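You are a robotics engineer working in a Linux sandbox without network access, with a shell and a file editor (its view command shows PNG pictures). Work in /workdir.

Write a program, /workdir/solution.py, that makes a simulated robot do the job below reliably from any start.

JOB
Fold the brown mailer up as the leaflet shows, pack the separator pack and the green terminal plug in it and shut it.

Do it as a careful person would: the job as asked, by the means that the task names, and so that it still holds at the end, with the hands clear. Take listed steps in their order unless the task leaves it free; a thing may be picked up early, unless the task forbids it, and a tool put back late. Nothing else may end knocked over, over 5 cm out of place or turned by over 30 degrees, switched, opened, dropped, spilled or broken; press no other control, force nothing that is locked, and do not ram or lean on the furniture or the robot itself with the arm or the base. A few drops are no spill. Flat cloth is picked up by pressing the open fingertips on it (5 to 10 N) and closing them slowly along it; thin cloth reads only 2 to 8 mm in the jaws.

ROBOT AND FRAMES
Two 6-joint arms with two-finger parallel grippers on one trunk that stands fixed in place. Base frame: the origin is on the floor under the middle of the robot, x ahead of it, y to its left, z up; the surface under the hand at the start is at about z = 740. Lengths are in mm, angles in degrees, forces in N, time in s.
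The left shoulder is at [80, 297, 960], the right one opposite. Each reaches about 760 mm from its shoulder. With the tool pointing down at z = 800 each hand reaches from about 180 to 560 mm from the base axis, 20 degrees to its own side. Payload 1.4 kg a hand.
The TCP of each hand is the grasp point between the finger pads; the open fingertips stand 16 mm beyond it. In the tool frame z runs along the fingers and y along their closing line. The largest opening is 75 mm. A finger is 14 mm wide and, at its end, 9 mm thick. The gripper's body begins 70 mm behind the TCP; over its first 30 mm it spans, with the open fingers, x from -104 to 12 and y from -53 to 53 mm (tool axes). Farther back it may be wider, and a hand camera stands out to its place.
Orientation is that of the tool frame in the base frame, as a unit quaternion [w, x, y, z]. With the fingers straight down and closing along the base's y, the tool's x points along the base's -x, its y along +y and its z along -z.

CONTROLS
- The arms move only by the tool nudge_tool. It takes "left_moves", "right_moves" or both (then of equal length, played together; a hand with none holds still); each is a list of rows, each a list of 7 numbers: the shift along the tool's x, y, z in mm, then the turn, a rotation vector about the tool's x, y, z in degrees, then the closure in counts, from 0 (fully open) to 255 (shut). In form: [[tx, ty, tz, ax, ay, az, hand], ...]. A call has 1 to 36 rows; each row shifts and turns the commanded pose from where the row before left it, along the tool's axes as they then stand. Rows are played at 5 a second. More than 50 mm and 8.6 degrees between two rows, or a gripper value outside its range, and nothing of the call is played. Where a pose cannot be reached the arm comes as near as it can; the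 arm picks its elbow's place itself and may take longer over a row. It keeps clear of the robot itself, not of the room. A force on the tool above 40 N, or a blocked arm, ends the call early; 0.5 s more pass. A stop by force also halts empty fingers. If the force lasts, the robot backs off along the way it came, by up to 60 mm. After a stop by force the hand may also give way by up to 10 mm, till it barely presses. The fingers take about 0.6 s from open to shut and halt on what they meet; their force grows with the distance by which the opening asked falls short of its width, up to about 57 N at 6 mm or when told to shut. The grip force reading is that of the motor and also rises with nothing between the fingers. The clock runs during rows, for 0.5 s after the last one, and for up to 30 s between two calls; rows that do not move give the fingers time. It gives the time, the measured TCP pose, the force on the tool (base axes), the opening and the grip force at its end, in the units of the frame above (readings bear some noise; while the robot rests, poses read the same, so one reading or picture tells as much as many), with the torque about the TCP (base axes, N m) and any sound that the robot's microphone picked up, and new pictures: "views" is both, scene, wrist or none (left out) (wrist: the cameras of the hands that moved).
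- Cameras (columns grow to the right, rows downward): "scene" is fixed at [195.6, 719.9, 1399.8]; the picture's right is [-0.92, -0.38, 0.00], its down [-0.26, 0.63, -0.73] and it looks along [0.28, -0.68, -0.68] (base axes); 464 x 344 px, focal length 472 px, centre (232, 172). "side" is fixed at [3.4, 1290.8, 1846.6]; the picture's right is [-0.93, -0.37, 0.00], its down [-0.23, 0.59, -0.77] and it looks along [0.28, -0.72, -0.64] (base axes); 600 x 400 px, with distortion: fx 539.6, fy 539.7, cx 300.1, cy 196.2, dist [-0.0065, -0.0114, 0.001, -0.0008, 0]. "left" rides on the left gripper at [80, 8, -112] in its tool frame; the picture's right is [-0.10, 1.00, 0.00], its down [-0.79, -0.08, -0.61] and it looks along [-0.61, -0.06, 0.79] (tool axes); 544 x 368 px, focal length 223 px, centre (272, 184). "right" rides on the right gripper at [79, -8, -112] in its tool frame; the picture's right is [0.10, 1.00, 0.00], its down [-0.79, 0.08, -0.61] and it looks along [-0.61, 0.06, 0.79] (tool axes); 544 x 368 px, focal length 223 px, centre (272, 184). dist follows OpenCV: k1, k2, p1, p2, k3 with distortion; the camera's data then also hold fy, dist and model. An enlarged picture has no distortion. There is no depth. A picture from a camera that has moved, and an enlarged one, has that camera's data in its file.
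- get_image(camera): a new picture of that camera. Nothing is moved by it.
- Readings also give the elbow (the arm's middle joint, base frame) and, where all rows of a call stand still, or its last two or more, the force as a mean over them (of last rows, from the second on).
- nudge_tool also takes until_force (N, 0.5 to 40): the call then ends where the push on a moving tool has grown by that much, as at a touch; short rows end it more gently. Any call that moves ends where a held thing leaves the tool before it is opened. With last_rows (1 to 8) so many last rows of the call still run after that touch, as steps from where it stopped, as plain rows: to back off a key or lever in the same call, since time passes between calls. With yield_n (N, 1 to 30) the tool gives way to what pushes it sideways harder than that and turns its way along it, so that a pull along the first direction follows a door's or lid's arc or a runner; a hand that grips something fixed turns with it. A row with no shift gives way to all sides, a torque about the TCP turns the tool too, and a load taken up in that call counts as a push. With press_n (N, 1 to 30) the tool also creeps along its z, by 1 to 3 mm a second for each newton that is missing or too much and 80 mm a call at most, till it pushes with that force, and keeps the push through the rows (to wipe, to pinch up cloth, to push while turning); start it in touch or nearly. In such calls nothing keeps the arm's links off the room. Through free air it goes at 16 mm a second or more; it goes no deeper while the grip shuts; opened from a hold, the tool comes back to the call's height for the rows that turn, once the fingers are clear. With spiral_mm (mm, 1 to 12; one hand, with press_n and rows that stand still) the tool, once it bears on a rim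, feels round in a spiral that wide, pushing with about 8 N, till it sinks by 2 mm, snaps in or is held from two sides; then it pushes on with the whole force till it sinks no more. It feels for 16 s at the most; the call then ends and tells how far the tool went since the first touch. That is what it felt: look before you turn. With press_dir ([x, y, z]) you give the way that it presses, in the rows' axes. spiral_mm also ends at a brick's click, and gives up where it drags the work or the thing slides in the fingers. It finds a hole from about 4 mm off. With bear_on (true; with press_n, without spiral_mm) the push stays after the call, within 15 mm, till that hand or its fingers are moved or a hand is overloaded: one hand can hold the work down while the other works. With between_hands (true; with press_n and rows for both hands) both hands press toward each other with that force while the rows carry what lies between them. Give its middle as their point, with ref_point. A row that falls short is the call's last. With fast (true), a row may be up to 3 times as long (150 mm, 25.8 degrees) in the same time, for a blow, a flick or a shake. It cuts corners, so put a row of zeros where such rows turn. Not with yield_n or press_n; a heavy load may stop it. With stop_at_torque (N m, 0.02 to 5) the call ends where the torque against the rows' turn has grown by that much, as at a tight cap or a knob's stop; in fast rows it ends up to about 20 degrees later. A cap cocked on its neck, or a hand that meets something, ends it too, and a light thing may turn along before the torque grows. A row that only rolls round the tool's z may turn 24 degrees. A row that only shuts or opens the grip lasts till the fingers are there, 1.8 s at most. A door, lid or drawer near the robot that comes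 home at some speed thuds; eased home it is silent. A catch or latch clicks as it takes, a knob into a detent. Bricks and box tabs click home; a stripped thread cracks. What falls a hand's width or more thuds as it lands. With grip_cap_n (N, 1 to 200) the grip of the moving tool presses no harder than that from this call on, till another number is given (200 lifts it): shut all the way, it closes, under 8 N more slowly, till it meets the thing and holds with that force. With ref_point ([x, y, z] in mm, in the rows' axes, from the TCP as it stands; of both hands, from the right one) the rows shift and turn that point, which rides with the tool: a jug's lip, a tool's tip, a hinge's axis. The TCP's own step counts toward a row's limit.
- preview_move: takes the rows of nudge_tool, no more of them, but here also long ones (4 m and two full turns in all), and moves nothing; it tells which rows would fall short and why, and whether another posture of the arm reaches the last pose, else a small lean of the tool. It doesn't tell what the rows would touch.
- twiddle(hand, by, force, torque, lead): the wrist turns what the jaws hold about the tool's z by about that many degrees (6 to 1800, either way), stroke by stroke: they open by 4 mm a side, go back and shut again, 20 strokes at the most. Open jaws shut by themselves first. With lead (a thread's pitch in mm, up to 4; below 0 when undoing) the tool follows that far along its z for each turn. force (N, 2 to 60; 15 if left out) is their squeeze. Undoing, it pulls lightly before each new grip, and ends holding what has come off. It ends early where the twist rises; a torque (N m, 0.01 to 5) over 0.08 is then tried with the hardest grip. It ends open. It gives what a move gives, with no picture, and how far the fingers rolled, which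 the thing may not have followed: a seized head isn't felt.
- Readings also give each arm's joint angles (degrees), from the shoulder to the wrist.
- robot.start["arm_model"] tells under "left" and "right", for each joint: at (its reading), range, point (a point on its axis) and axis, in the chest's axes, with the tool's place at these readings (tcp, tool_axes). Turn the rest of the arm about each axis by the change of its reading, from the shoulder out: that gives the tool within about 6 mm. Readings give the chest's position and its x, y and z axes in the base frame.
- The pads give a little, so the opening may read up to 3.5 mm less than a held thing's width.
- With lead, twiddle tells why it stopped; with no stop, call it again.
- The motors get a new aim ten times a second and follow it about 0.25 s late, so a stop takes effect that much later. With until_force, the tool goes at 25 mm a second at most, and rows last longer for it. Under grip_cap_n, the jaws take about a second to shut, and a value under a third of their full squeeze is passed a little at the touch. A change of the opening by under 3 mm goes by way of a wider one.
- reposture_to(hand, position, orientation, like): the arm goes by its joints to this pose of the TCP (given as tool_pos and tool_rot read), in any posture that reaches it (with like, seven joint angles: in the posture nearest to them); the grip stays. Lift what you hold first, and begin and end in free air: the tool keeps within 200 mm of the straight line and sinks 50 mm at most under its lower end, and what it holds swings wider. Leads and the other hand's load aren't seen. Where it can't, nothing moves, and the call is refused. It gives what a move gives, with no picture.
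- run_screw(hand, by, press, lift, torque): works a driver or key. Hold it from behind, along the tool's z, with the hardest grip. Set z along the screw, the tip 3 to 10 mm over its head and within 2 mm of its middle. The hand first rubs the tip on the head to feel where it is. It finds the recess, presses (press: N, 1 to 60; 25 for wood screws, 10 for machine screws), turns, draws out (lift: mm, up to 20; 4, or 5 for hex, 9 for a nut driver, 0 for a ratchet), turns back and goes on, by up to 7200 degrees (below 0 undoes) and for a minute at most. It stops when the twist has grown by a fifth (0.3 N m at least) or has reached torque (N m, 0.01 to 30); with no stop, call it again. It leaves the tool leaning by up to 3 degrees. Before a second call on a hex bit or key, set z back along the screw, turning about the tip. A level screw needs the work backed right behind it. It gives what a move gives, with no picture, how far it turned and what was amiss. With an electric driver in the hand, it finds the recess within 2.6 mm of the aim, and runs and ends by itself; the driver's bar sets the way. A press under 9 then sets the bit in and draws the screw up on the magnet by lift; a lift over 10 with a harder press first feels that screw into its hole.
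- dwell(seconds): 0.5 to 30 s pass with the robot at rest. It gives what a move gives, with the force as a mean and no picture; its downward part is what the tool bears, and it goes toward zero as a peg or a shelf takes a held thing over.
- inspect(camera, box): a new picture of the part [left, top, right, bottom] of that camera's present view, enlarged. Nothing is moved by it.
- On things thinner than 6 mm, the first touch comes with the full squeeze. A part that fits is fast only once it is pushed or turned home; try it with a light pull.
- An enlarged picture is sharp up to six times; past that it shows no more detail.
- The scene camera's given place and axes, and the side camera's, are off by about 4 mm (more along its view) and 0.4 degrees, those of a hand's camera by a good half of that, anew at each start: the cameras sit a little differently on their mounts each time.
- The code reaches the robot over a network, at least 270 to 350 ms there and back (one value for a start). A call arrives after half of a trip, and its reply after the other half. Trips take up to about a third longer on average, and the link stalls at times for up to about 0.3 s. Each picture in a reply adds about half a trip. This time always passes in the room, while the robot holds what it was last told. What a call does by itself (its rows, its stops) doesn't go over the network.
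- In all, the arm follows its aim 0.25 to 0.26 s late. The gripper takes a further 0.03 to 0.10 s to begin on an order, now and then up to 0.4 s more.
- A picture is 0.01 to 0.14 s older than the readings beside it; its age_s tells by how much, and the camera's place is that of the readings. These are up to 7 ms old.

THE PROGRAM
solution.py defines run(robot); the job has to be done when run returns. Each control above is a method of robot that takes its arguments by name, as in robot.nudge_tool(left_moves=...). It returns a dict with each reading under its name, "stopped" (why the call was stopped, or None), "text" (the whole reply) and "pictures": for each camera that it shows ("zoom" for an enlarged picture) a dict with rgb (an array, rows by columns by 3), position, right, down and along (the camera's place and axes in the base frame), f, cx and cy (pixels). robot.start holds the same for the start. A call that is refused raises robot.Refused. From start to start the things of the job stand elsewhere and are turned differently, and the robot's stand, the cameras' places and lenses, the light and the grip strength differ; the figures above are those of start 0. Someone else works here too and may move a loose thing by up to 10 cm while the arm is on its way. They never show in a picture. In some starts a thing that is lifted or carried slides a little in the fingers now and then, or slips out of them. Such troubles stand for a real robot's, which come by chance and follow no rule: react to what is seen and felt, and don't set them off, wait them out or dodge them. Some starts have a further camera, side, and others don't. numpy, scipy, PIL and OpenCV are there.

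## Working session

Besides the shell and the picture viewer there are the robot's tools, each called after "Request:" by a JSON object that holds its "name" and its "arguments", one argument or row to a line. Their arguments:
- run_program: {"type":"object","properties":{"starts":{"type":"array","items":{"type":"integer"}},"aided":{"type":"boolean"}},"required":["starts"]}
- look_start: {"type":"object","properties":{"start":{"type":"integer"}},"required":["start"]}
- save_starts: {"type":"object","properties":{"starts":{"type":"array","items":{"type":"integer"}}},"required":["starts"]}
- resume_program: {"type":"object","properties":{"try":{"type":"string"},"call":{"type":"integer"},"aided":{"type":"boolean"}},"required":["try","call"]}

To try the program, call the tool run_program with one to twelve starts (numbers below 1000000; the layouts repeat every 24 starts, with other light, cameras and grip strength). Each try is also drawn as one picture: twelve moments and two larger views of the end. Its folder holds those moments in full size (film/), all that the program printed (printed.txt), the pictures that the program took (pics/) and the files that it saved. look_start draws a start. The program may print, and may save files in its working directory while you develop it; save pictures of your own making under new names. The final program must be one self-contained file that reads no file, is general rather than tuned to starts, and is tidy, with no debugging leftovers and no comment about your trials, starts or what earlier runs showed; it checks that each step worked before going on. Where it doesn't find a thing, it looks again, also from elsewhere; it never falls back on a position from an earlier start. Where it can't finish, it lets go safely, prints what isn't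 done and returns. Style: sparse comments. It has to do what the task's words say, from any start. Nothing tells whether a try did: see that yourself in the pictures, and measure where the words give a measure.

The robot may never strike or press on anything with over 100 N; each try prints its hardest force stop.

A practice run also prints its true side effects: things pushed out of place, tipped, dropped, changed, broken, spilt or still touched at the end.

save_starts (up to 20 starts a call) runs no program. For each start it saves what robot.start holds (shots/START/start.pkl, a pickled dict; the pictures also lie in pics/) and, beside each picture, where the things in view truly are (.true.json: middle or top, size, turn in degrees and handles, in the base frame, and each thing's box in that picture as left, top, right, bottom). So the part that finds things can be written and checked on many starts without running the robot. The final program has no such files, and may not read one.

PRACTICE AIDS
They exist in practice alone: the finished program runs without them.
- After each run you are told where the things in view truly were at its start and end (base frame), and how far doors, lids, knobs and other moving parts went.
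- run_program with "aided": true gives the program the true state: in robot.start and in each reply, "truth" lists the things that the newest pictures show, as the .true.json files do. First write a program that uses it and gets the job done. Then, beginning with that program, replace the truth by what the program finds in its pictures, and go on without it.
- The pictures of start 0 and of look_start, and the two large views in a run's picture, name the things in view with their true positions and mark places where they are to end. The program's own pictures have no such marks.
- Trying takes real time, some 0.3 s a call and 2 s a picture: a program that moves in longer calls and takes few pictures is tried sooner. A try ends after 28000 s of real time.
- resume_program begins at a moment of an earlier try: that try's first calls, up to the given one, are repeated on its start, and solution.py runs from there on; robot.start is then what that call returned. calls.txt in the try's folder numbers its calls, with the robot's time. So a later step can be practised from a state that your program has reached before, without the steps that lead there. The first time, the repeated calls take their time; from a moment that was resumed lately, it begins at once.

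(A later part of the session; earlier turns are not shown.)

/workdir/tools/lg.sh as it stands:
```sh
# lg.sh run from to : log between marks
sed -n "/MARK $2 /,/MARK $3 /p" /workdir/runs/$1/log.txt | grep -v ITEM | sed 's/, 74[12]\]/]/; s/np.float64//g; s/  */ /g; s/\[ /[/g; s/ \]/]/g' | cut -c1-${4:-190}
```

```bash
cd /workdir && tools/lg.sh 088_start114 ears back 220 | tail -30; echo ------; tools/lg.sh 088_start108 ears box 220 | tail -40; ls runs/088_start114 runs/088_start114/film; sed -n 470,760p src/e_job.py
```

```text
MARK ears call 403 t 501.6
L21 r 265 0.98 err[-1.7 -0.2] -0.3 | rbe=96 bw=0 | ([306, -2], -90, 0) lbe=95 liw=21 rbe=95 riw=20
 regripped ([338, -7], -135, 0) lbe=95 riw=20 w 74.5 0.8 er[1.2 -0.5 -0.4] F[0.6 -3.1 1.8]
 stroke ([344, -15], -113, 0) bw=90 lbe=95 rbe=109 riw=20 w 74.5 0.8 er[-2.9 -2. 3.8] F[3.2 -2.6 8.4]
 tipped ([352, -17, 778], -136, 43) bw=43 lbe=95 riw=20 w 74.5 0.8 er[-0.9 1.5 -0.2] F[3.5 -2.8 2.3]
 before ([352, -17, 778], -136, 43) bw=43 lbe=95 riw=20 w 65.1 0.8 er[-0.7 1.5 -0.2] F[1.8 -2.4 1.8]
 gripped ([352, -18, 779], -135, 44) bw=44 fw=4 riw=20 w 1.3 0.8 el[0.1 -2.1 -2.] F[0.8 -3. 2.3] er[-0.6 1.4 -0.2] F[2.3 -2.1 2.]
L22 r 315 0.79 err[-6.5 -2.7] 0.7 | bw=43 fw=90 | ([352, 47, 743], -45, 1) bw=43 fw=88 lbe=94 liw=21 riw=20
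 upright [-44.6 26.1] ([352, 47, 743], -45, 1) bw=43 fw=88 lbe=94 liw=21 riw=20 w 1.3 75.0 el[0.2 2.8 1.3] F[-4.2 1.2 5.3]
 over ([360, 56], -42, 0) bw=27 fw=145 lbe=94 lfe=-6 liw=21 rfe=-6 riw=20 w 1.3 75.0 el[0.5 6.8 0.8] F[-3.3 -2.5 5.7]
L23 r 295 0.86 err[-4.7 -3.6] 0.5 | bw=31 fw=92 | ([346, 46], -45, 0) bw=32 fw=91 lbe=94 liw=21 riw=20
 over ([346, 47], -44, 0) bw=32 fw=90 lbe=94 liw=21 rfe=161 riw=20 w 1.3 0.0 el[-2.9 -2.9 -1.6] F[0.3 -0.6 9.9] er[1.1 -0.1 -6.1] F[2. 3.4 -1.9]
L24 r 322 0.87 err[-3.7 -3.1] 0.1 | rfe=91 fw=91 | ([346, 48], -44, 0) bw=32 fw=90 lbe=94 liw=21 riw=20
L25 l 219 0.75 err[-1.5 -5.] 0.0 | bw=30 fw=90 | ([346, 48], -44, 0) bw=32 fw=87 lbe=94 riw=20
L26 l 234 0.87 err[-1.3 -0.1] -0.3 | lbe=95 bw=31 | ([346, 48], -44, 0) bw=32 fw=87 lbe=94 riw=20
L27 r 408 0.84 err[-2.4 -5.1] -0.4 | bw=85 l=-0 rbe=91 fw=87 rfe=90 | ([415, 13], -91, 0) bw=86 fw=87 liw=21 l=-2 riw=20
MARK back call 496 t 696.2
------
MARK ears call 304 t 407.6
L16 r 259 0.97 err[0.6 1.5] 0.4 | rbe=97 bw=0 | ([305, 2], -93, 0) liw=21 rbe=96 riw=17
 regripped ([331, -13], -134, 0) lbe=95 riw=17 w 74.7 0.7 er[1.7 -2.2 -0.9] F[0.7 0.2 1.8]
 stroke ([339, -17], -114, 0) bw=90 lbe=95 rbe=109 riw=17 w 74.7 0.7 er[-1.7 0.5 5.2] F[2.4 -1.9 6.5]
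 tipped ([347, -23, 777], -135, 43) bw=43 lbe=95 riw=17 w 74.7 0.7 er[-1. 4.2 -0.9] F[2.2 -3.2 0.4]
 before ([347, -23, 777], -135, 43) bw=43 lbe=95 riw=17 w 64.7 0.7 er[-0.9 4.1 -0.9] F[2.1 -3. 2.8]
 gripped ([348, -23, 778], -135, 44) bw=44 fw=4 riw=17 w 1.3 0.7 el[-2.4 -1.3 -4.3] F[1.3 -2.8 1.5] er[-1. 4. -0.8] F[3.3 -2.4 0.9]
L17 r 354 0.78 err[-0.9 -1.8] 0.6 | bw=42 fw=90 | ([341, 41], -45, 0) bw=43 fw=89 lbe=95 liw=21 riw=16
 upright [-47.3 25.2] ([341, 41], -45, 0) bw=43 fw=89 lbe=95 liw=21 riw=16 w 1.3 75.1 el[-1.4 4.2 0.5] F[-3.3 0.7 5.3]
 over ([349, 49], -44, 0) bw=25 fw=146 lbe=95 lfe=-7 liw=21 rfe=-7 riw=16 w 1.3 75.1 el[-0.1 7.5 1.8] F[-2.6 -2.9 5.2]
L18 r 318 0.87 err[-0.5 -2.9] 1.0 | bw=30 fw=92 | ([338, 38], -46, 0) bw=31 fw=92 lbe=95 liw=21 riw=16
 over ([338, 38], -46, 0) bw=31 fw=92 lbe=95 liw=21 rfe=156 riw=16 w 1.3 0.1 el[0.1 0.1 -1.] F[-1.4 0.7 12.1] er[2.8 0.3 -3.7] F[3.5 5.5 -3.]
L19 r 368 0.88 err[0.5 -2.7] 1.0 | rfe=88 fw=92 | ([338, 38], -46, 0) bw=31 fw=91 lbe=95 liw=21 riw=16
L20 l 293 0.76 err[-0.1 -2.3] 1.1 | bw=30 fw=91 | ([338, 38], -46, 0) bw=31 fw=88 lbe=95 riw=16
L21 l 227 0.85 err[-0.8 -0.8] 0.8 | lbe=96 bw=30 | ([338, 38], -46, 0) bw=31 fw=88 lbe=95 riw=16
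L22 r 413 0.85 err[-0.5 -1.6] 0.6 | bw=85 l=-0 rbe=91 fw=88 rfe=88 | ([411, 7], -90, 0) bw=86 fw=88 liw=21 l=-2 riw=16
MARK back call 397 t 607.2
 up ([413, 7], -89, 0) bw=86 riw=40 rwt=10 w 1.2 53.9 el[-4.9 -0.7 1.2] F[-0.2 -1.9 14.3] er[2.5 0.7 1.2] F[3. -3.4 2.2]
 over ([413, 7], -89, 0) bw=86 riw=127 rwt=10 w 1.2 39.8 el[-4.7 -0.7 1.1] F[-0.5 -1.3 12.7] er[-0.2 -0.8 0.] F[2.5 -2.9 3.2]
 STOP 409 stopped in row 6 (right hand): the held thing left the tool; the commanded pose is now the measured one
 narrow ([416, 9], -89, 0) bw=87 riw=126 rwt=52 w 1.2 9.7 el[-6.4 0.6 1.1] F[0.6 -0.4 14.1] er[-1.8 1.2 2.6] F[2.5 -4.7 5.3]
 SOUND 413 heard: click, click
 pressed 10 16 ([416, 9], -89, 0) bw=87 w 1.2 9.8 el[-6.4 0.3 0.8] F[-0.7 -0. 13.4] er[-0.8 0.7 -0.2] F[-0.7 -0.2 -3.1]
L23 l 346 0.86 err[0.5 -1.6] 0.4 | bw=88 l=-2 lbe=90 fw=88 | ([416, 9], -89, 0) bw=87 fw=88 liw=21 riw=94 rwt=86
 over ([416, 9], -89, 0) bw=87 fw=88 lfe=171 riw=94 rwt=86 w 0.0 6.0 el[-1.3 2.2 -0.3] F[1.7 4.6 -0.5] er[1.1 -3.2 -4.] F[1.7 -0.5 12.8]
L24 l 396 0.89 err[-0.1 -1.4] 0.2 | lfe=97 fw=89 | ([416, 9], -89, 0) bw=87 fw=88 lfe=97 liw=21 riw=94 rwt=86
 up ([417, 9], -90, 0) lfe=97 liw=44 lwt=9 riw=94 rwt=86 w 53.6 6.0 el[-0.2 -1.1 -0.4] F[-1.9 -4.7 2.5] er[1.7 -2.9 -3.9] F[-0.4 -0.3 13.1]
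 over ([418, 9], -90, 0) bw=87 liw=129 lwt=9 riw=94 rwt=86 w 40.9 6.0 el[2.2 -3.4 -1.5] F[-2.8 -2.9 2.7] er[2. -2.8 -3.9] F[-1. -0.7 13.]
 STOP 453 stopped in row 6 (left hand): the held thing left the tool; the commanded pose is now the measured one
 narrow ([418, 8], -90, 0) bw=87 liw=126 lwt=51 riw=94 rwt=86 w 9.7 6.0 el[2.4 -0.8 3.1] F[-2.2 -5.6 5.7] er[1.3 -3.2 -3.9] F[-1.2 1.5 8.5]
 SOUND 457 heard: click, click
 pressed 10 16 ([418, 8], -90, 0) bw=87 riw=94 rwt=86 w 9.6 6.0 el[1.5 -0.7 -2.] F[1. -0.5 -2.1] er[1.3 -3.4 -4.] F[-0.1 0.3 10.5]
L25 l 335 0.85 err[0.6 -0.1] 0.4 | bw=85 l=1 | ([418, 8], -90, 0) bw=87 fw=88 riw=94 rwt=86
L26 lr 718 0.91 err[1.2 -1.9] -0.1 | bw=86 l=-0 | ([380, 1], -89, 0) riw=94 rwt=86
MARK box call 479 t 722.7
runs/088_start114:
calls.txt
film
film.png
log.txt
look001.pkl
look002.pkl
look003.pkl
look004.pkl
look005.pkl
look006.pkl
look007.pkl
look008.pkl
look009.pkl
look010.pkl
look011.pkl
look012.pkl
look013.pkl
look014.pkl
look015.pkl
look016.pkl
look017.pkl
look018.pkl
look019.pkl
look020.pkl
look021.pkl
look022.pkl
look023.pkl
look024.pkl
look025.pkl
look026.pkl
look027.pkl
look028.pkl
mark_back.pkl
mark_clear.pkl
mark_ears.pkl
mark_pried.pkl
mark_slid.pkl
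mark_survey.pkl
pics
printed.txt
solution.py

runs/088_start114/film:
00_0s.png
01_50s.png
02_99s.png
03_162s.png
04_254s.png
05_396s.png
06_523s.png
07_586s.png
08_686s.png
09_724s.png
10_750s.png
11_785s.png
        self.arms.settle(hand)
        self.box = goal

    def leave_side(self, hand):
        self.arms.go(hand, Aim(force=NONE), Aim(grip=gap(24)), wait=1, slippery=True)
        self.arms.go(hand, self.straddle(hand, 95))

    def clamp_lid(self, hand):
        """Pinches the lid from above, across the tuck's crease."""
        arms = self.arms
        arms.go(hand, on_lid(self.box, hand, self.angles, spot=(108, 236))._replace(grip=gap(50)), swing=True, wait=2)
        self.look(*HANDS, free=["back wall", "lid", "tuck flap"])
        arms.go(hand, *[on_lid(self.box, hand, self.angles, spot=spot) for spot in ((100, 236), (60, 226), (40, 203))], step=15, wait=1)
        arms.settle(hand)
        arms.go(hand, Aim(grip=SHUT), wait=3)
        arms.go(hand, Aim(force=-5 * UP), wait=1)
        self.note("clamped")

    def leave_lid(self, hand):
        self.arms.go(hand, Aim(grip=gap(40)), wait=2)
        self.arms.go(hand, *[on_lid(self.box, hand, self.angles, spot=spot) for spot in ((60, 228), (108, 238))])

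    def fold_wing(self, hand):
        arms, side, name = self.arms, self.box.side(hand), hand + " lid wing"

        def behind(a, up=0, off=6):
            t = min(a / 100, 1)
            wing = unfold(side, {**self.angles, "right lid wing": a})["right lid wing"]
            return Aim(wing(77.8 + 39, 178 + up, -off), side.tool(270, 22 + 20 * t, 345 - 60 * t), SHUT)
        for attempt in range(3):
            start = max(self.angles.get(name, 0) - 15, 0)
            arms.go(hand, behind(start, 50, 20), swing=True)
            arms.go(hand, behind(start, off=20), wait=1)
            arms.go(hand, *map(behind, between(start, 174 + 5 * attempt)), wait=1)
            arms.insist(hand, 6)
            arms.dwell(5 + 10 * attempt)
            self.note("over")
            arms.go(hand, *map(behind, between(165, 70)), behind(60, off=20), wait=1)
            self.watch_lid(hand)
            self.look(hand, scan={name: (0, 120)}, free=["lid"])
            if self.angles[name] > 87:
                return
        raise Trouble(f"the {name} did not stay folded")

    def watch_lid(self, hand):
        side = self.box.side(hand)
        self.arms.go(hand, Aim(side(170, -50, 190), side.tool(300, 45), OPEN), step=35, swing=True, wait=2)

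    def watch_front(self):
        self.arms.go("right", Aim(self.box(90, -185, 165), self.box.tool(295, 45), OPEN), step=35, swing=True, wait=2)

    def clamp_corner(self):
        """The right hand clamps its wall near the front, so that the mailer can neither slide nor tip."""
        arms = self.arms
        arms.go("right", Aim(self.box(83.3, -60, 110), self.box.tool(270, 50), gap(36)), Aim(self.box(83.3, -17, 84)), wait=1)
        arms.settle("right", tries=2)
        arms.go("right", Aim(self.box(83.3, -17, 44)), step=8, wait=2)
        arms.go("right", Aim(grip=SHUT), wait=3)
        arms.go("right", Aim(force=-8 * UP), wait=1)
        self.note("corner", self.box.local(arms["right"].pose()[0]))

    def turn_tuck(self):
        """Creases the tuck by turning it in the fingers, then draws the lid half down by it."""
        arms = self.arms

        def on(lid, tuck, press=0, out=0):
            return on_lid(self.box, "left", posed(self.angles, lid, tuck), out, "tuck flap", (30, 242))._replace(force=-press * UP)
        seen, lid = (self.lid_tilt(), self.angles["tuck flap"]), -4
        arms.go("left", on(*seen, out=70)._replace(grip=gap(44)), on(*seen, out=25), wait=1)
        arms.go("left", on(*seen), on(lid, 0)._replace(grip=gap(30)), step=12, wait=1)
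        self.clamp_corner()
        arms.settle("left")
        arms.go("left", Aim(grip=SHUT), wait=3)
        most = next((a for a in range(102, 70, -3) if arms.reaches("left", on(lid, a + 1, 4))), 70)
        arms.go("left", *[on(lid, a, 3) for a in between(0, most, 6)], wait=1)
        arms.dwell(15)
        self.note("turned", most)
        arms.go("left", *[on(lid, a, 3) for a in between(most, 55, 6)], wait=1)
        self.release("right")
        self.watch_front()
        self.note("unclamped")
        most = next((a for a in range(56, 35, -3) if arms.reaches("left", on(a + 1, 40, 2))), 35)
        arms.go("left", *[on(a, 55 - 15 * a / most, np.clip(4 - a / 10, 1, 3)) for a in between(lid, most, 5)], wait=1)
        arms.dwell(15)
        self.note("lowered", most)
        arms.go("left", on(most - 12, 47), on(25, 53), Aim(), Aim(grip=gap(44)), step=12, wait=2)
        arms.go("left", on(25, 53, out=75))
        self.angles = posed(self.angles, 25, 53)
        self.note("free")
        arms.go("left", Aim(self.box(-140, -50, 215)))

    def bend_tuck(self):
        self.carry("left", TUCK_SPOT)
        self.leave_lid("left")
        self.watch_front()
        self.look(*HANDS, free=["back wall", "lid", "tuck flap"])
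        for _ in range(3):
            self.turn_tuck()
            self.look_at_lid()
            if self.angles["tuck flap"] > 33:
                return
        raise Trouble("the tuck did not stay folded")

    def lid_tilt(self):
        return self.angles["lid"] + self.angles["back wall"] - 90

    def tuck_tip(self):
        return self.box.local(unfold(self.box, self.angles)["tuck flap"](0, 272, 0))

    def look_at_lid(self):
        self.arms.go("left", Aim(self.box(-130, 0, 225), self.box.tool(180, 40), OPEN), swing=True, wait=2)
        self.watch_front()
        fit = self.look(*HANDS, scan={"lid": (0, 100), "tuck flap": (0, 100)}, free=["back wall"], least=160)
        if self.lid_tilt() > 80:
            # The edges of a lid that is nearly shut are easily mixed up with the walls'.
            self.angles = posed({**self.angles, "back wall": 86}, 90, 85)
            if self.look(*HANDS, free=["back wall", "lid"]).share < fit.share:
                self.box, self.angles = fit.box, fit.angles

    def steer(self, lid, tuck):
        """Moves the fingertip on the tuck by as much as the seen angles are off the wanted ones."""
        arms, wanted = self.arms, posed(self.angles, lid, tuck)
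        shift = on_tuck(self.box, wanted).p - on_tuck(self.box, self.angles).p
        arms.go("right", Aim(arms["right"].pose()[0] + shift, force=None), step=5, wait=1)
        for hand in HANDS:
            arms.insist(hand)
        self.angles = wanted
        self.look("right", scan={name: (wanted[name] - 15, wanted[name] + 15) for name in ("lid", "tuck flap")})
        self.note(lid, tuck, self.tuck_tip(), arms["left"].aim.force @ self.box.R, arms["right"].aim.force @ self.box.R)

    def tuck_in(self, pressing):
        """One fingertip backs the mailer; the other bends the tuck and steers it in behind the front wall."""
        arms = self.arms
        arms.go("left", Aim(self.box(-70, 100, 150), self.box.tool(180, 42, 150), SHUT), Aim(self.box(4, 82, 50)), wait=1)
        arms.go("left", Aim(self.box(4, 58, 48)), step=6, wait=1)
        arms.settle("left")
        self.look(*HANDS, free=["back wall", "lid", "tuck flap"])
        arms.go("right", on_tuck(self.box, self.angles, 35), on_tuck(self.box, self.angles, 5), wait=1)
        arms.settle("right")
        arms.go("right", on_tuck(self.box, self.angles), wait=1)
        lid = max(self.lid_tilt() + 2, 44)
        self.steer(lid, self.angles["tuck flap"] + 10)
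        self.steer(lid, 88)
        for _ in range(4):
            self.steer(lid + 2, 110)
            if self.tuck_tip()[1] > -47:
                self.steer(62, 109)
                self.steer(72, 101)
                if pressing:
                    return self.press_home()
                break
        arms.move({"right": [on_tuck(self.box, self.angles, 12), Aim(self.box(0, -80, 120))], "left": [Aim(force=NONE)]}, step=6, wait=2)
        arms.go("left", Aim(self.box(-10, 85, 60)), Aim(self.box(-90, 90, 170)))

    def press_home(self):
        """While one fingertip holds the tuck through the notch, the other comes round and presses the lid down."""
        arms = self.arms
        arms.move({"right": [Aim(arms["right"].pose()[0], force=self.box.R @ [0, 2, -6])], "left": [Aim(force=NONE)]}, wait=2)
        self.note("held")
        arms.go("left", Aim(self.box(0, 78, 54)), Aim(self.box(-12, 72, 125), self.box.tool(180, 42, 135)),
                Aim(self.box(-25, 15, 112)), wait=1)
        self.look("right", scan={"lid": (45, 95)})
        self.note("round")
        if self.lid_tilt() > 66:
            arms.go("left", Aim(self.box(-25, 15, 80)), Aim(self.box(-25, 15, 69), force=-3 * UP), step=6, wait=2)
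            self.note("pressed")
        arms.go("right", Aim(force=NONE), Aim(self.box(0, -75, 70)), Aim(self.box(0, -100, 110)), step=8, wait=2)
        self.note("right off")
        arms.go("left", Aim(force=NONE), Aim(self.box(-25, 15, 80)), Aim(self.box(-90, 30, 190)))

    def press_flush(self, inset):
        """Presses the lid with one fingertip till the other lands on the side wall's top."""
        arms, x = self.arms, 74 - inset
        arms.go("right", Aim(self.box(x, -25, 135), self.box.tool(270, 30), gap(10)), Aim(self.box(x, -25, 95)), wait=1)
        arms.settle("right", tries=2)
        arms.go("right", Aim(self.box(x, -25, 62), force=-6 * UP), step=5, wait=3)
        self.note("flush", self.box.local(arms["right"].pose()[0]))
        self.rise("right", 45)

    def square_up(self):
        """Presses the front and back walls in against their springing."""
        arms, box = self.arms, self.box

        def pinch(out, force=0):
            return {"left": [Aim(box(16, 56 + out, 53), force=box.R @ [0, -force, 0])],
                    "right": [Aim(box(16, -56 - out, 40), force=box.R @ [0, force, 0])]}
        arms.move({"left": [Aim(box(-70, 100, 150), box.tool(180, 42, 150), SHUT), Aim(box(16, 82, 53))],
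                   "right": [Aim(box(40, -95, 110), box.tool(270, 42), SHUT), Aim(box(16, -80, 40))]}, wait=1)
        arms.move(pinch(6), step=6, wait=1)
        for force in (3, 6, 9):
            arms.move(pinch(0, force), step=3, wait=2)
            self.note("squeezed", force)
        arms.dwell(20)
        self.note("dwelt")
        arms.move(pinch(6), step=6)
        arms.move(pinch(28), step=6, wait=1)
        self.note("squared")
        arms.move({"left": [Aim(box(-10, 88, 70)), Aim(box(-90, 90, 170))], "right": [Aim(box(30, -120, 130))]})

    def shut(self):
        presses = 0
        for attempt in range(12):
            tucked = self.lid_tilt() > 66
            if tucked:
                self.press_flush(2 * presses)
                self.square_up()
                presses += 1
            else:
                self.tuck_in(pressing=attempt % 3 < 2)
            self.look_at_lid()
            if tucked and self.lid_tilt() > 88:
                return
        raise Trouble("the lid would not stay shut")

    def lay_out(self):
        self.aside(*HANDS)
        self.find_flat(*HANDS)
        self.slide()

    def lift_flaps(self):
        for hand in HANDS:
            self.hold(OTHER[hand], 125, 0, (0, 30), flat=True)
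            self.pry(hand, hand + " inner wall", 5, -15, 17)
            self.pry(hand, hand + " back ear", 80, 22, 13)
            self.rise(OTHER[hand])
            self.aside(*HANDS)

    def crease_back_ears(self):
        for hand in HANDS[::-1]:
            self.hold(OTHER[hand], 48, 5, (0, 20))
            self.crease(hand, hand + " back ear", 84, 178)
            self.rise(OTHER[hand])
            self.aside(*HANDS)

    def raise_walls(self):
        self.tip_back()
        self.raise_front()
        self.turn_front_ear("right", 255, (42, 56), 347)
        self.raise_back()

    def lock_sides(self):
        self.roll_side("right")
        self.clamp_side("right")
        self.leave_back_ear()
        self.turn_front_ear("left", 270, (22, 22), 275)
        self.roll_side("left")
        self.leave_side("left")
        self.watch_lid("left")
        self.look("left", free=["back wall", "lid"])
        self.carry("right", PACK_SPOT)
        self.leave_side("right")
        self.watch_lid("right")
        self.look(*HANDS, free=["back wall", "lid"])

    def fold_wings(self):
        for hand in HANDS:
            self.watch_lid(hand)
        self.clamp_lid("right")
        self.fold_wing("left")
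        self.leave_lid("right")
        self.watch_lid("right")
        self.clamp_lid("left")
        self.fold_wing("right")

    def note(self, *a):
        pass


STAGES = ((Job.survey, "find the mailer"), (Job.clear_table, "make room"), (Job.lay_out, "lay the blank out"),
          (Job.lift_flaps, "lift the flaps' edges"), (Job.crease_back_ears, "crease the back ears"),
          (Job.raise_walls, "raise the front and back walls"), (Job.lock_sides, "roll and lock the sides"),
          (Job.pack, "pack the separator pack and the plug"), (Job.fold_wings, "fold the wings"),
          (Job.bend_tuck, "fold the tuck"), (Job.shut, "shut the lid"))


def run(robot):
    job = Job(robot)
    for i, (stage, _) in enumerate(STAGES):
        try:
            stage(job)
        except (Trouble, robot.Refused) as trouble:
            for hand in 2 * HANDS:
                with suppress(Trouble, robot.Refused):
                    job.release(hand)
            print(f"Stopped because {trouble}. Not done:", "; ".join(name for _, name in STAGES[i:]))
            return
    print("The mailer is folded, packed and shut.")
```

```bash
cd /workdir && cat src/a_base.py; cat dev.py | head -120; cat drv.py
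```

```text
"""Folds a roll-end mailer, packs two things in it and shuts it."""
import re
from collections import namedtuple
from contextlib import suppress
from itertools import product

import cv2
import numpy as np
from scipy.ndimage import map_coordinates
from scipy.spatial.distance import cdist
from scipy.spatial.transform import Rotation

TABLE = 740.0
HANDS = ("left", "right")
SIDE = {"left": -1, "right": 1}
OTHER = {"left": "right", "right": "left"}
OPEN, SHUT = 0, 255
UP = np.array([0.0, 0.0, 1.0])
DOWN = np.diag([-1.0, 1.0, -1.0])


class Trouble(Exception):
    pass


class Stopped(Trouble):
    pass


def sin(a):
    return np.sin(np.radians(a))


def cos(a):
    return np.cos(np.radians(a))


def wrap(a):
    return (a + 180) % 360 - 180


def azimuth(d):
    return np.degrees(np.arctan2(d[1], d[0]))


def rot(vector):
    return cv2.Rodrigues(np.radians(np.array(vector, float)))[0]


def unrot(R):
    return np.degrees(cv2.Rodrigues(np.array(R, float))[0][:, 0])


def rx(a):
    return rot([a, 0, 0])


def ry(a):
    return rot([0, a, 0])


def rz(a):
    return rot([0, 0, a])


def between(start, end, step=9):
    return np.linspace(start, end, int(abs(end - start) / step) + 2)


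def gap(width):
    return float(np.clip(255 * (1 - width / 75), 0, 255))


class Frame:
    """An origin and axes in the base frame; mirrored axes turn a right hand's moves into a left hand's."""

    def __init__(self, origin, R):
        self.origin, self.R = np.array(origin, float), R

    def __call__(self, x, y, z):
        return self.origin + self.R @ [x, y, z]

    def local(self, p):
        return (p - self.origin) @ self.R

    def sub(self, x, y, turn=0, z=0):
        return Frame(self(x, y, z), self.R @ rz(turn))

    def side(self, hand):
        return Frame(self.origin, self.R @ np.diag([SIDE[hand], 1.0, 1.0]))

    def tool(self, camera, lean=0, toward=None, first=np.eye(3)):
        """Fingers down, the camera at an azimuth, the hand leaning toward an azimuth (the camera's if none)."""
        toward = camera if toward is None else toward
        R = self.R @ first @ rz(toward) @ ry(lean) @ rz(camera - toward + 180) @ DOWN
        return R * [1, np.sign(np.linalg.det(R)), 1]


WORLD = Frame([0, 0, TABLE], np.eye(3))

# ---------------------------------------------------------------- arms

JOINT_SIGN = {"left": np.array([-1.0, 1, 1, 1, 1, 1]), "right": np.array([1.0, 1, 1, 1, -1, -1])}
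JOINT_ZERO = np.array([0.0, 0, 90, 90, 90, 0])
JOINT_LOW = np.array([-148.0, -88, 2, -88, 2, -118])
JOINT_HIGH = np.array([173.0, 118, 175, 88, 178, 118])
JOINT_AXIS = np.array([[0.0, 0, 1], [0, 1, 0], [0, 1, 0], [0, 1, 0], [1, 0, 0], [0, 0, 1]])
JOINT_POINT = np.array([[0.0, 0, 0], [20, 0, 960], [20, 0, 1224], [265, 0, 1284], [265, 0, 1210], [265, 0, 1210]])
JOINT_STIFFNESS = np.array([80.0, 80, 80, 10, 10, 10])
JOINT_FRICTION = np.array([0.32, 1.1, 0.55, 0.6, 0.7, 0.47])
JOINT_MIDDLE = np.array([20.0, 30, 100, 35, 90, 0])
TIP_AT_ZERO = np.array([221.0, 0, 1027.7])
FOOT = {"left": np.array([60.0, 300, 0]), "right": np.array([60.0, -300, 0])}
TIP = np.array([0.0, 0, 16])
NEAR_ENOUGH = 1.5


def forward(hand, q):
    """The fingertips' pose, and each joint's point and axis."""
    R, t, points, axes = np.eye(3), FOOT[hand], [], []
    for axis, point, sign, a in zip(JOINT_AXIS, JOINT_POINT, JOINT_SIGN[hand], q - JOINT_ZERO):
        points.append(R @ point + t)
        axes.append(R @ axis * sign)
        Q = rot(axis * a * sign)
        t = t + R @ (point - Q @ point)
        R = R @ Q
    return R @ TIP_AT_ZERO + t, R @ DOWN, np.array(points), np.array(axes)


def inverse(hand, p, R):
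    """The joint angles for a pose of the fingertips, and their least margin in degrees."""
    G = R @ DOWN
    wrist = p - FOOT[hand] + G @ (JOINT_POINT[4] - TIP_AT_ZERO)
    a1 = azimuth(wrist)
    M = rz(-a1) @ G
    pitch, a5, a6 = np.degrees([np.arctan2(M[0, 2], M[2, 2]), -np.arcsin(np.clip(M[1, 2], -1, 1)),
                                np.arctan2(M[1, 0], M[1, 1])])
    r = np.hypot(*wrist[:2]) + 74 * sin(pitch) - 20
    z = wrist[2] + 74 * cos(pitch) - 960
    upper, fore = 264, np.hypot(245, 60)
    c = (r * r + z * z - upper ** 2 - fore ** 2) / (2 * upper * fore)
    bend = np.degrees(np.arccos(np.clip(c, -1, 1)))
    a2 = azimuth([z, r]) - azimuth([upper + fore * cos(bend), fore * sin(bend)])
    a3 = bend - azimuth([60, 245])
    q = np.array([a1, a2, a3, pitch - a2 - a3, a5, a6]) * JOINT_SIGN[hand] + JOINT_ZERO
    return q, min((q - JOINT_LOW).min(), (JOINT_HIGH - q).min(), bend - 12 - 100 * max(c - 1, 0))


def torques(points, axes, at, force):
    return np.einsum("ij,ij->i", axes, np.cross(at - points, force)) / 1000


def weight_torques(hand, q):
    p, R, points, axes = forward(hand, q)
    links = [((points[1] + points[2]) / 2, 1.3, 2), ((points[2] + points[3]) / 2, 1.0, 3),
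             ((points[3] + points[4]) / 2, 0.45, 4), (points[4] + R @ [0, 0, 20], 0.4, 5),
             (p + R @ [-35, 0, -111], 0.7, 6)]
    return sum(torques(points, axes, c, -9.81 * m * UP) * (np.arange(6) < n) for c, m, n in links)


def error_terms(hand, q):
    """What a joint's reading is off by is a sum of these: an offset, a flex and a gain."""
    return np.array([np.ones(6), weight_torques(hand, q), np.radians(q - JOINT_MIDDLE)])


Aim = namedtuple("Aim", "p R grip force at", defaults=(None, None, None, (0, 0, 0), (0, 0, 0)))


class Arm:
    """Turns true fingertip poses into commands that allow for the joints' errors, friction and softness."""

    def __init__(self, name, reading):
        self.name, self.drift = name, np.zeros(6)
        self.errors, self.camera_error = np.zeros((3, 6)), np.zeros(6)
        self.read(reading)
        self.aim = Aim(grip=gap(self.width))
        self.resync()

    def read(self, reading):
        w, x, y, z = reading[self.name + "_tool_rot"]
        R = Rotation.from_quat([x, y, z, w]).as_matrix()
        self.measured = np.array(reading[self.name + "_tool_pos"]) + R @ TIP, R
        self.q = inverse(self.name, *self.measured)[0]
        self.width = reading[self.name + "_grip_width"]
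        self.force = np.array(reading[self.name + "_force"])

    def resync(self):
        self.command, self.q_aim = self.measured, self.q
        self.aim = Aim(*self.pose(), self.aim.grip)

    def commanded(self):
        return inverse(self.name, *self.command)[0]

    def error(self, q):
        return (self.errors * error_terms(self.name, q)).sum(0)

    def pose(self):
        return forward(self.name, self.q + self.error(self.q))[:2]

    def recalibrate(self, errors, camera_error):
        self.errors, self.camera_error = errors, camera_error
        p, R = forward(self.name, self.q_aim + self.error(self.q_aim))[:2]
        self.aim = self.aim._replace(p=p, R=R)

    def solve(self, aim):
        true, margin = inverse(self.name, aim.p, aim.R)
        q = true - self.error(true - self.error(true))
        return true, q, min(margin, (q - JOINT_LOW).min() - 2, (JOINT_HIGH - q).min() - 2)

    def ease(self, aim):
        """Solves for an aim, pitching the hand a little about its tips if a joint would be at its limit."""
        axis = rz(azimuth(aim.p - FOOT[self.name]))[:, 1]
        for pitch in (0, 2, -2, 4, -4, 6, -6, 8, -8):
            true, q, margin = self.solve(aim._replace(R=rot(pitch * axis) @ aim.R))
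            if margin >= 0:
                return true, q
        raise Trouble(f"the {self.name} hand cannot reach {aim.p.round()}")

    def steps(self, aims, step, turn, swing):
        last, out = self.aim, []
        for aim in aims:
            aim = Aim(*(old if new is None else new for old, new in zip(last, aim)))
            w, push = unrot(last.R.T @ aim.R), np.subtract(aim.force, last.force)
            n = max(np.linalg.norm(aim.p - last.p) / step, np.linalg.norm(w) / turn, np.linalg.norm(push) / 4, 1)
            if swing:
                start, end = (inverse(self.name, a.p, a.R)[0] for a in (last, aim))
                n = max(n, np.abs(end - start).max() / turn)
            n = int(np.ceil(n - 1e-6))
            for t in np.arange(1, n + 1) / n:
                p, R = last.p + (aim.p - last.p) * t, last.R @ rot(w * t)
                if swing and t < 1:
                    p, R = forward(self.name, start + (end - start) * t)[:2]
                out.append(Aim(p, R, aim.grip, last.force + push * t, aim.at))
            last = aim
        return out

    def commands(self, steps):
        q_last, drift, out = self.q_aim, self.drift, []
        for aim in steps:
            true, q = self.ease(aim)
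            drift, q_last = np.clip(drift + (q - q_last) / 0.25, -1, 1), q
            free = max(0, 1 - np.linalg.norm(aim.force) / 6)
            give = np.degrees(torques(*forward(self.name, true)[2:], aim.p + aim.at, aim.force) / JOINT_STIFFNESS)
            out.append(np.clip(q + free * drift * JOINT_FRICTION + give, JOINT_LOW + 1.5, JOINT_HIGH - 1.5))
        return out, q_last, drift

    def rows(self, joints, grips):
        (p, R), out = self.command, []
        for q, grip in zip(joints, grips):
            P, Q = forward(self.name, q)[:2]
            shift = R.T @ (P - Q @ TIP - p + R @ TIP)
            out.append([*map(float, shift), *map(float, unrot(R.T @ Q)), int(round(grip))])
            p, R = P, Q
        return out, (p, R)


class Arms:
    def __init__(self, robot):
        self.robot, self.reply, self.heard, self.adrift = robot, robot.start, "", set()
        self.arm = {h: Arm(h, robot.start) for h in HANDS}

    def __getitem__(self, hand):
        return self.arm[hand]

    def take(self, reply):
        self.reply = reply
        self.heard += " ".join(line for line in reply["text"].lower().splitlines() if "sound" in line or "heard" in line)
        for arm in self.arm.values():
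            arm.read(reply)

    def halve(self, joints, grips):
        """Halves any step that is too long for one row; gives the number of rows."""
        for _ in range(4):
            rows = np.array([self[h].rows(joints[h], grips[h])[0] for h in joints])
            sizes = np.linalg.norm(rows[..., :6] / [48, 48, 48, 8.2, 8.2, 8.2], axis=2).max(0)
            if sizes.max() <= 1:
                break
            for i, h in product(np.flatnonzero(sizes > 1)[::-1], joints):
                before = joints[h][i - 1] if i else self[h].commanded()
                joints[h].insert(i, (before + joints[h][i]) / 2)
                grips[h].insert(i, grips[h][i])
        return len(next(iter(joints.values())))

    def dodge(self, joints, short):
        """Leans the hands away from each other, about their tips, round the rows that would fall short."""
        for h, path in joints.items():
            other = forward(OTHER[h], self[OTHER[h]].q)[2][4]
            for k, q in enumerate(path):
                p, R, points, _ = forward(h, q)
                lean = 6 * max(0, 1 - min(abs(k + 1 - row) for row in short) / 4)
                R = rot(lean * rz(azimuth(points[4] - other))[:, 1]) @ R
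                q, margin = inverse(h, p, R)
                if margin > 1.5 and R[2, 2] < -cos(62):
                    path[k] = q

    def skirt(self, joints, grips, short):
        """Leaves out the rows that would fall short; tells whether they all lie near allowed ones."""
        for h in joints:
            path = np.array([self[h].commanded(), *joints[h]])
            kept = [k for k in range(len(path)) if k not in short]
            poses = np.c_[path, [forward(h, q)[0] for q in path]]
            if cdist(poses, poses[kept]).min(1).max() > 22:
                return False
            padding = len(path) - 1 - kept[-1]
            joints[h] = [path[k] for k in kept[1:] + kept[-1:] * padding]
            grips[h] = [grips[h][k - 1] for k in kept[1:]] + grips[h][-1:] * padding
        return True

    def play(self, joints, grips, checks=6, slippery=False, **options):
        """Plays joint commands; a slippery move goes on when what lay between the fingers leaves them."""
        count = self.halve(joints, grips)
        parts = {h: self[h].rows(joints[h][:36], grips[h][:36]) for h in joints}
        moves = {h + "_moves": part[0] for h, part in parts.items()}
        preview = self.robot.preview_move(**moves)["text"] if checks else ""
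        short = {int(n) for rows in re.findall(r"fall short: row (\d+(?:, \d+)*)", preview) for n in rows.split(",")}
        if short:
            if checks == 1 or not self.skirt(joints, grips, short):
                if checks == 1 or "other arm" not in preview:
                    self.hold_still(joints)
                    raise Trouble(preview)
                self.dodge(joints, short)
            return self.play(joints, grips, checks - 1, slippery, **options)
        self.take(self.robot.nudge_tool(**moves, **options))
        stopped = self.reply["stopped"] or ""
        for h, part in parts.items():
            self[h].command = part[1]
            self[h].aim = self[h].aim._replace(grip=part[0][-1][6])
            if f"{h} hand out of reach" in self.reply["text"]:
                self[h].command = self[h].measured
                self.adrift.add(h)
        done, near = 36, "near the other arm" in stopped
        if near or slippery and "left the tool" in stopped:
            done, checks = int(re.search(r"row (\d+)", stopped)[1]) - (not near), 0
            for h, arm in self.arm.items():
                joints.setdefault(h, [arm.commanded()] * count)
                grips.setdefault(h, [arm.aim.grip] * count)
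                arm.command = arm.measured
            self.adrift = set(HANDS)
        elif stopped:
            for arm in self.arm.values():
                arm.resync()
            self.adrift = set(HANDS)
            raise Stopped(stopped)
        if done < count:
            self.play({h: joints[h][done:] for h in joints}, {h: grips[h][done:] for h in joints}, checks and 6, slippery)

    def reaches(self, hand, aim):
        """Whether the joints and the robot's own body allow a pose."""
        arm = self[hand]
        if arm.solve(aim)[2] < 3:
            return False
        rows = arm.rows(arm.commands([aim])[0], [arm.aim.grip])[0]
        return "fall short" not in self.robot.preview_move(**{hand + "_moves": rows})["text"]

    def anchor(self, hand):
        """Rows are relative and a stop leaves their origin in doubt; this sets it anew, in free air."""
        p, R = self[hand].command
        pose = {"position": (p - R @ TIP).tolist(), "orientation": np.roll(Rotation.from_matrix(R).as_quat(), 1).tolist()}
        with suppress(self.robot.Refused):
            self.take(self.robot.reposture_to(hand=hand, like=list(self.reply[hand + "_joint angles"]), **pose))
            self.adrift.discard(hand)

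    def hold_still(self, hands):
        for h in hands:
            command = self[h].command
            self[h].resync()
            self[h].command = command

    def move(self, paths, step=25, turn=6, wait=0, swing=False, **options):
        steps = {h: self[h].steps(aims, step, turn, swing) for h, aims in paths.items()}
        count = max(map(len, steps.values())) + wait
        steps = {h: s + s[-1:] * (count - len(s)) for h, s in steps.items()}
        plans = {h: self[h].commands(s) for h, s in steps.items()}
        self.play({h: plan[0] for h, plan in plans.items()}, {h: [a.grip for a in s] for h, s in steps.items()}, **options)
        for h, plan in plans.items():
            self[h].aim, self[h].q_aim, self[h].drift = steps[h][-1], *plan[1:]
            if swing and h in self.adrift:
                self.anchor(h)

    def go(self, hand, *aims, **options):
        self.move({hand: aims}, **options)

    def settle(self, *hands, tries=3):
        """Nudges joints that friction has left short of their aim."""
        for _ in range(tries):
            joints = {}
            for arm in map(self.arm.get, hands):
                if np.linalg.norm(arm.pose()[0] - arm.aim.p) > NEAR_ENOUGH:
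                    lead, short = arm.commanded() - arm.q, arm.q_aim - arm.q
                    off, way = np.abs(short) > 0.17, np.sign(short)
                    extra = np.clip(way * lead - np.abs(short) + 0.2, JOINT_FRICTION, 2 * JOINT_FRICTION)
                    joints[arm.name] = [np.where(off, arm.q_aim + way * extra, arm.q + lead / 2)]
                    arm.drift = np.where(off, way, arm.drift)
            if not joints:
                break
            self.play(joints, {h: [self[h].aim.grip] for h in joints}, checks=0)

    def insist(self, hand, most=9):
        """Pushes harder, up to a force, where a load holds the hand off its aim."""
        arm = self[hand]
        for _ in range(3):
            short = arm.aim.p - arm.pose()[0]
            if np.linalg.norm(short) < NEAR_ENOUGH:
                break
            points, axes = forward(hand, arm.q)[2:]
            J = np.cross(axes, arm.aim.p - points)
            force = arm.aim.force + np.linalg.solve(J.T / JOINT_STIFFNESS @ J / 1000, short)
            self.go(hand, Aim(force=force * min(1, most / np.linalg.norm(force))), wait=1, checks=0)

    def dwell(self, seconds):
        self.take(self.robot.dwell(seconds=seconds))
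import sys,pickle,glob,numpy as np
np.set_printoptions(precision=1,suppress=True,linewidth=220)
G={}
for f in sorted(glob.glob('/workdir/src/*.py')): exec(compile(open(f).read(),f,'exec'),globals())
def truth(r): return {t['name'].replace('brown mailer ',''):t for t in r.get('truth',[])}
def short(n): return ''.join(w[0] for w in n.split())
def angles(r):
    T=truth(r); m=T.get('brown mailer',{})
    return str((m.get('centre'),m.get('yaw'),m.get('tilt'))).replace('.0','')+' '+' '.join(f"{short(n)}={t['now']:.0f}" for n,t in sorted(T.items()) if 'now' in t and abs(t['now'])>1.5 and not(n.split()[-1] in('ear','wall','top') and n!='back wall' and n!='front wall' and abs(t['now']-90)<3.5))
def tframe(r): m=truth(r)['brown mailer']; return Frame([*m['centre'][:2],740],rz(m['yaw']))
def oldcal(A):
    for h in HANDS:
        x=pickle.load(open(f'/workdir/cal22_{h}.pkl','rb')); e=np.array([x[:6],x[12:18],x[24:30]]); e[0,0]-=e[2,0]*np.radians(20); A[h].recalibrate(e,x[6:12])
def sync(A,h,up=0):
    p,R=A[h].measured; p=p+[0,0,up]; q=Rotation.from_matrix(R).as_quat()
    A.take(A.robot.reposture_to(hand=h,position=list(map(float,p-R@TIP)),orientation=list(map(float,np.roll(q,1))),like=list(A.reply[h+'_joint angles'])))
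    A[h].resync(); A[h].command=(p,R)
def show(A,h,F,tag=''):
    p,R=A[h].pose(); a=A[h].aim
    print(tag,h[0],'p',F.local(p),'e',(p-a.p)@F.R,'dR',unrot(R@a.R.T)@F.R,'F',A[h].force@F.R,'w',A[h].width,angles(A.reply))
def proj(pic,P):
    d=np.asarray(P,float)-pic['position']; z=d@pic['along']
    return np.stack([d@pic['right']/z*pic['f']+pic['cx'],d@pic['down']/z*pic['f']+pic['cy']],-1)
def zoom(A,P,r,cam='scene',tag='',start=22):
    pic=pickle.load(open(f'/workdir/shots/{start}/start.pkl','rb'))['pictures'][cam]
    c=proj(pic,P); k=r*pic['f']/((np.array(P)-pic['position'])@pic['along']); H,W=pic['rgb'].shape[:2]
    kx=k*W/H; x=np.clip(c[0],kx,W-kx); y=np.clip(c[1],k,H-k)
    r=A.robot.inspect(camera=cam,box=[int(max(0,x-kx)),int(max(0,y-k)),int(min(W,x+kx)),int(min(H,y+k))])
    print('  Z',tag,angles(r)); return r
class Counting:
    def __init__(s,r): s._r=r; s.n=0; s.t=0; s.last={}; s.seen={}; s.start=r.start; s.Refused=r.Refused
    def __getattr__(s,k):
        f=getattr(s._r,k)
        def g(**a): s.n+=1; return f(**a)
        return g
def heights(r): return ' '.join(f"{short(n)}:{t['handles'][0][2]-741:.0f}" for n,t in sorted(truth(r).items()) if 'handles' in t)
def begin(robot,ups=(0,0)):
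    robot=Counting(robot); A=Arms(robot); oldcal(A)
    for h,u in zip(HANDS,ups): sync(A,h,u)
    return robot,A
def see(A,cam='scene'):
    r=A.robot.get_image(camera=cam); return r
class Map:
    def __init__(s,B,r): s.T=tframe(r); s.B=B
    def __call__(s,r):
        F=tframe(r); return Frame(s.B(*s.T.local(F.origin)),s.B.R@s.T.R.T@F.R)
import os,time
class Logging(Counting):
    def __getattr__(s,k):
        f=getattr(s._r,k)
        def g(**a):
            s.n+=1; r=f(**a)
            if 'truth' in r:
                s.last=r
                for t in r['truth']:
                    if 'centre' in t and t['name'] in ('brown mailer','separator pack','green terminal plug'):
                        c=np.array([*t['centre'],t['yaw']]); o=s.seen.get(t['name'])
                        if t['name']!='brown mailer' and (o is None or np.abs(c-o).max()>2): print('   ITEM',s.n,t['name'][:5],c,t.get('tilt'))
                        s.seen[t['name']]=c
            if r.get('stopped'): print('   STOP',s.n,r['stopped'][:120])
            if 'time_s' in r: s.t=r['time_s']
            for l in r.get('text','').splitlines():
                if any(w in l.lower() for w in ('sound','heard','click','thud')): print('   SOUND',s.n,l[:100])
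            return r
        return g
def est(J): return ' '.join(f"{short(n)}={a:.0f}" for n,a in sorted(J.angles.items()) if abs(a)>1.5)
class Dev(Job):
    M=None; saved=0
    def views(s,*hands):
        V=[]; s.raw=[]; s.T={}
        for h in hands:
            r=s.robot.get_image(camera=h); V.append(View(r['pictures'][h],s.arms[h])); s.T.update(truth(r))
            s.raw.append((r['pictures'][h],V[-1].camera.origin,V[-1].camera.R))
        return V
    def look(s,*hands,**k):
        before=(s.box.origin,s.box.R,dict(s.angles)); out=Job.look(s,*hands,**k); r={'truth':list(s.T.values())}; e=''
        if s.M and 'brown mailer' in s.T: F=s.M(r); e=f"err{F.local(s.box.origin)[:2]} {wrap(azimuth(s.box.R[:,0])-azimuth(F.R[:,0])):.1f}"
        s.saved+=1; pickle.dump((s.raw,before,k,(s.box.origin,s.box.R,dict(s.angles)),s.T),open(f'look{s.saved:03d}.pkl','wb'))
        print(f'L{s.saved}',''.join(h[0] for h in hands),out and f'{out[0]} {out[1]:.2f}',e,'|',' '.join(f"{short(n)}={s.angles.get(n,0):.0f}" for n in [*k.get('scan',()),*k.get('free',())]),'|',angles(r)); return out
    def find_flat(s,*hands):
        b=s.box; out=Job.find_flat(s,*hands); r={'truth':list(s.T.values())}; e=''
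        if s.M and 'brown mailer' in s.T: F=s.M(r); e=f"err{F.local(s.box.origin)[:2]} {wrap(azimuth(s.box.R[:,0])-azimuth(F.R[:,0])):.1f}"
        print('F',e,'pred',s.box.local(b.origin)[:2],f'{azimuth(b.R[:,0]@s.box.R):.0f}','at',s.box.origin[:2],f'{azimuth(s.box.R[:,0]):.0f}'); return out
    cam=None
    def note(s,*a):
        if s.cam: s.robot.get_image(camera=s.cam)
        print('  ',*a,angles(s.robot.last),'w',*[round(s.arms[h].width,1) for h in HANDS],*([f"e{h[0]}{(s.arms[h].pose()[0]-s.arms[h].aim.p)@s.box.R} F{s.arms[h].force@s.box.R}" for h in HANDS if s.arms[h].aim.p[2]<TABLE+100 or s.arms[h].aim.grip>100] if s.cam else []))
    def mark(s,name):
        st={k:v for k,v in s.__dict__.items() if k not in('robot','arms','raw','T') and (not callable(v) or isinstance(v,(Frame,Map)))}
        pickle.dump((plain(st),plain({h:s.arms[h].__dict__ for h in HANDS}),s.robot.n),open(f'mark_{name}.pkl','wb')); print('MARK',name,'call',s.robot.n,'t',getattr(s.robot,'t',0))
    def restore(s,run,name):
        st,arms,n=pickle.load(open(f'/workdir/runs/{run}/mark_{name}.pkl','rb')); s.__dict__.update(unplain(st)); s.robot.n=n
        for h in HANDS:
            s.arms[h].__dict__.update(unplain(arms[h]))
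            if h+'_tool_pos' in s.robot.start: s.arms[h].read(s.robot.start)
def plain(x):
    if isinstance(x,Frame): return ('F!',x.origin,x.R)
    if isinstance(x,Aim): return ('A!',tuple(x))
    if isinstance(x,Map): return ('M!',plain(x.T),plain(x.B))
    if isinstance(x,dict): return {('I!',k.name) if isinstance(k,Item) else k:plain(v) for k,v in x.items()}
    return x
def unplain(x):
    if isinstance(x,dict): return {next(i for i in ITEMS if i.name==k[1]) if isinstance(k,tuple) else k:unplain(v) for k,v in x.items()}
    if isinstance(x,tuple) and len(x) and isinstance(x[0],str):
        if x[0]=='F!': return Frame(*x[1:])
        if x[0]=='A!': return Aim(*x[1])
        if x[0]=='M!': m=Map.__new__(Map); m.T,m.B=unplain(x[1]),unplain(x[2]); return m
    return x
def devjob(robot):
    J=Dev(Logging(robot)); J.robot.last=robot.start; return J

def guard(J,*stages):
    import traceback,contextlib
    end='END'
    with open('log.txt','w',buffering=1) as fh, contextlib.redirect_stdout(fh):
        try:
            for f in stages: f(J)
        except (Trouble,J.robot.Refused) as e:
            end=f"TROUBLE {str(e)[:200]} {[f'{f.name}:{f.lineno}' for f in traceback.extract_tb(e.__traceback__)[1:] if f.name not in('play','move','go','g')]}"
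        except Exception as e:
exec(open('/workdir/dev.py').read())
def run(robot):
    J=devjob(robot); guard(J,*ALL)
```

```bash
cd /workdir && ls runs/088_start114/pics | tail -32; cat runs/088_start114/printed.txt | tail -5; sed -n 496,548p runs/088_start114/calls.txt | cut -c1-170; grep -n "LOCKING_GRIPS\|SIDE_LIFT" -A2 src/*.py | head -30
```

```text
514_right.json
514_right.png
523_left.json
523_left.png
526_left.json
526_left.png
543_right.json
543_right.png
550_scene.json
550_scene.png
553_scene.json
553_scene.png
558_scene.json
558_scene.png
561_scene.json
561_scene.png
564_scene.json
564_scene.png
567_scene.json
567_scene.png
570_scene.json
570_scene.png
573_scene.json
573_scene.png
576_scene.json
576_scene.png
580_scene.json
580_scene.png
583_scene.json
583_scene.png
593_right.json
593_right.png
TROUBLE the tabs of the right wall did not go home ['f:4', '
496 696.5 s get_image
497 697.1 s preview_move
498 700.0 s nudge_tool
499 700.4 s preview_move
500 702.1 s nudge_tool
501 702.5 s preview_move
502 708.1 s nudge_tool
503 708.4 s get_image
504 708.9 s preview_move
505 712.3 s nudge_tool
506 712.6 s get_image
507 713.7 s nudge_tool
508 714.1 s preview_move
509 715.7 s nudge_tool
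510 717.5 s nudge_tool
511 717.8 s get_image
512 718.4 s preview_move
513 723.5 s nudge_tool
514 723.8 s get_image
515 724.4 s preview_move
516 729.7 s nudge_tool
517 730.0 s get_image
518 730.5 s preview_move
519 736.5 s nudge_tool
520 736.8 s get_image
521 737.4 s preview_move
522 743.2 s nudge_tool
523 743.4 s get_image
524 744.0 s preview_move
525 749.8 s nudge_tool
526 750.1 s get_image
527 750.6 s preview_move
528 756.4 s nudge_tool
529 756.7 s get_image
530 757.3 s preview_move
531 759.5 s nudge_tool
532 764.5 s nudge_tool
533 764.8 s get_image
534 765.4 s preview_move
535 771.1 s nudge_tool
536 771.4 s get_image
537 771.9 s preview_move
538 773.7 s nudge_tool
539 774.0 s preview_move
540 775.4 s nudge_tool
541 775.6 s preview_move
542 777.0 s nudge_tool
543 777.4 s preview_move
544 780.0 s nudge_tool
545 781.0 s reposture_to
546 781.2 s get_image
547 782.5 s preview_move
548 784.8 s nudge_tool
src/e_job.py:17:SIDE_LIFT = ((0, 22, 0, 35, 20), (0, 40, 0, 35, 20), (10, 40, 0, 35, 20), (22, 40, 0, 35, 20), (35, 40, 0, 30, 20),
src/e_job.py-18-             (50, 40, 0, 25, 20), (65, 42, 10, 25, 20), (80, 45, 35, 25, 20), (90, 50, 54, 25, 18))
src/e_job.py:19:LOCKING_GRIPS = ((10, -4, 16), (7, -3, 20), (10, -4, 23), (13, -7, 23), (7, -5, 23), (10, -6, 23), (7, -1, 23), (13, -8, 23))
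src/e_job.py-20-NONE = np.zeros(3)
src/e_job.py-21-
--
src/e_job.py:418:        arms.go(hand, *[pushing(*stage) for stage in SIDE_LIFT], step=10)
src/e_job.py-419-        self.note("up")
src/e_job.py-420-        arms.go(hand, pushing(90, 65, 54, 25, 16), pushing(90, 90, 52, 22, 14), finger(44, 48, 44, 14, 50), finger(47, 37, 41, 6, 55),
--
src/e_job.py:427:        for width, tilt, force in LOCKING_GRIPS:
src/e_job.py-428-            high, low = (finger(78 - tilt / 2, z, width, tilt, 57, 5) for z in (19, 11))
src/e_job.py-429-            stroke = [low._replace(force=-8 * UP)] * 5 + [low._replace(force=-force * UP)] * 7 + [high]
```

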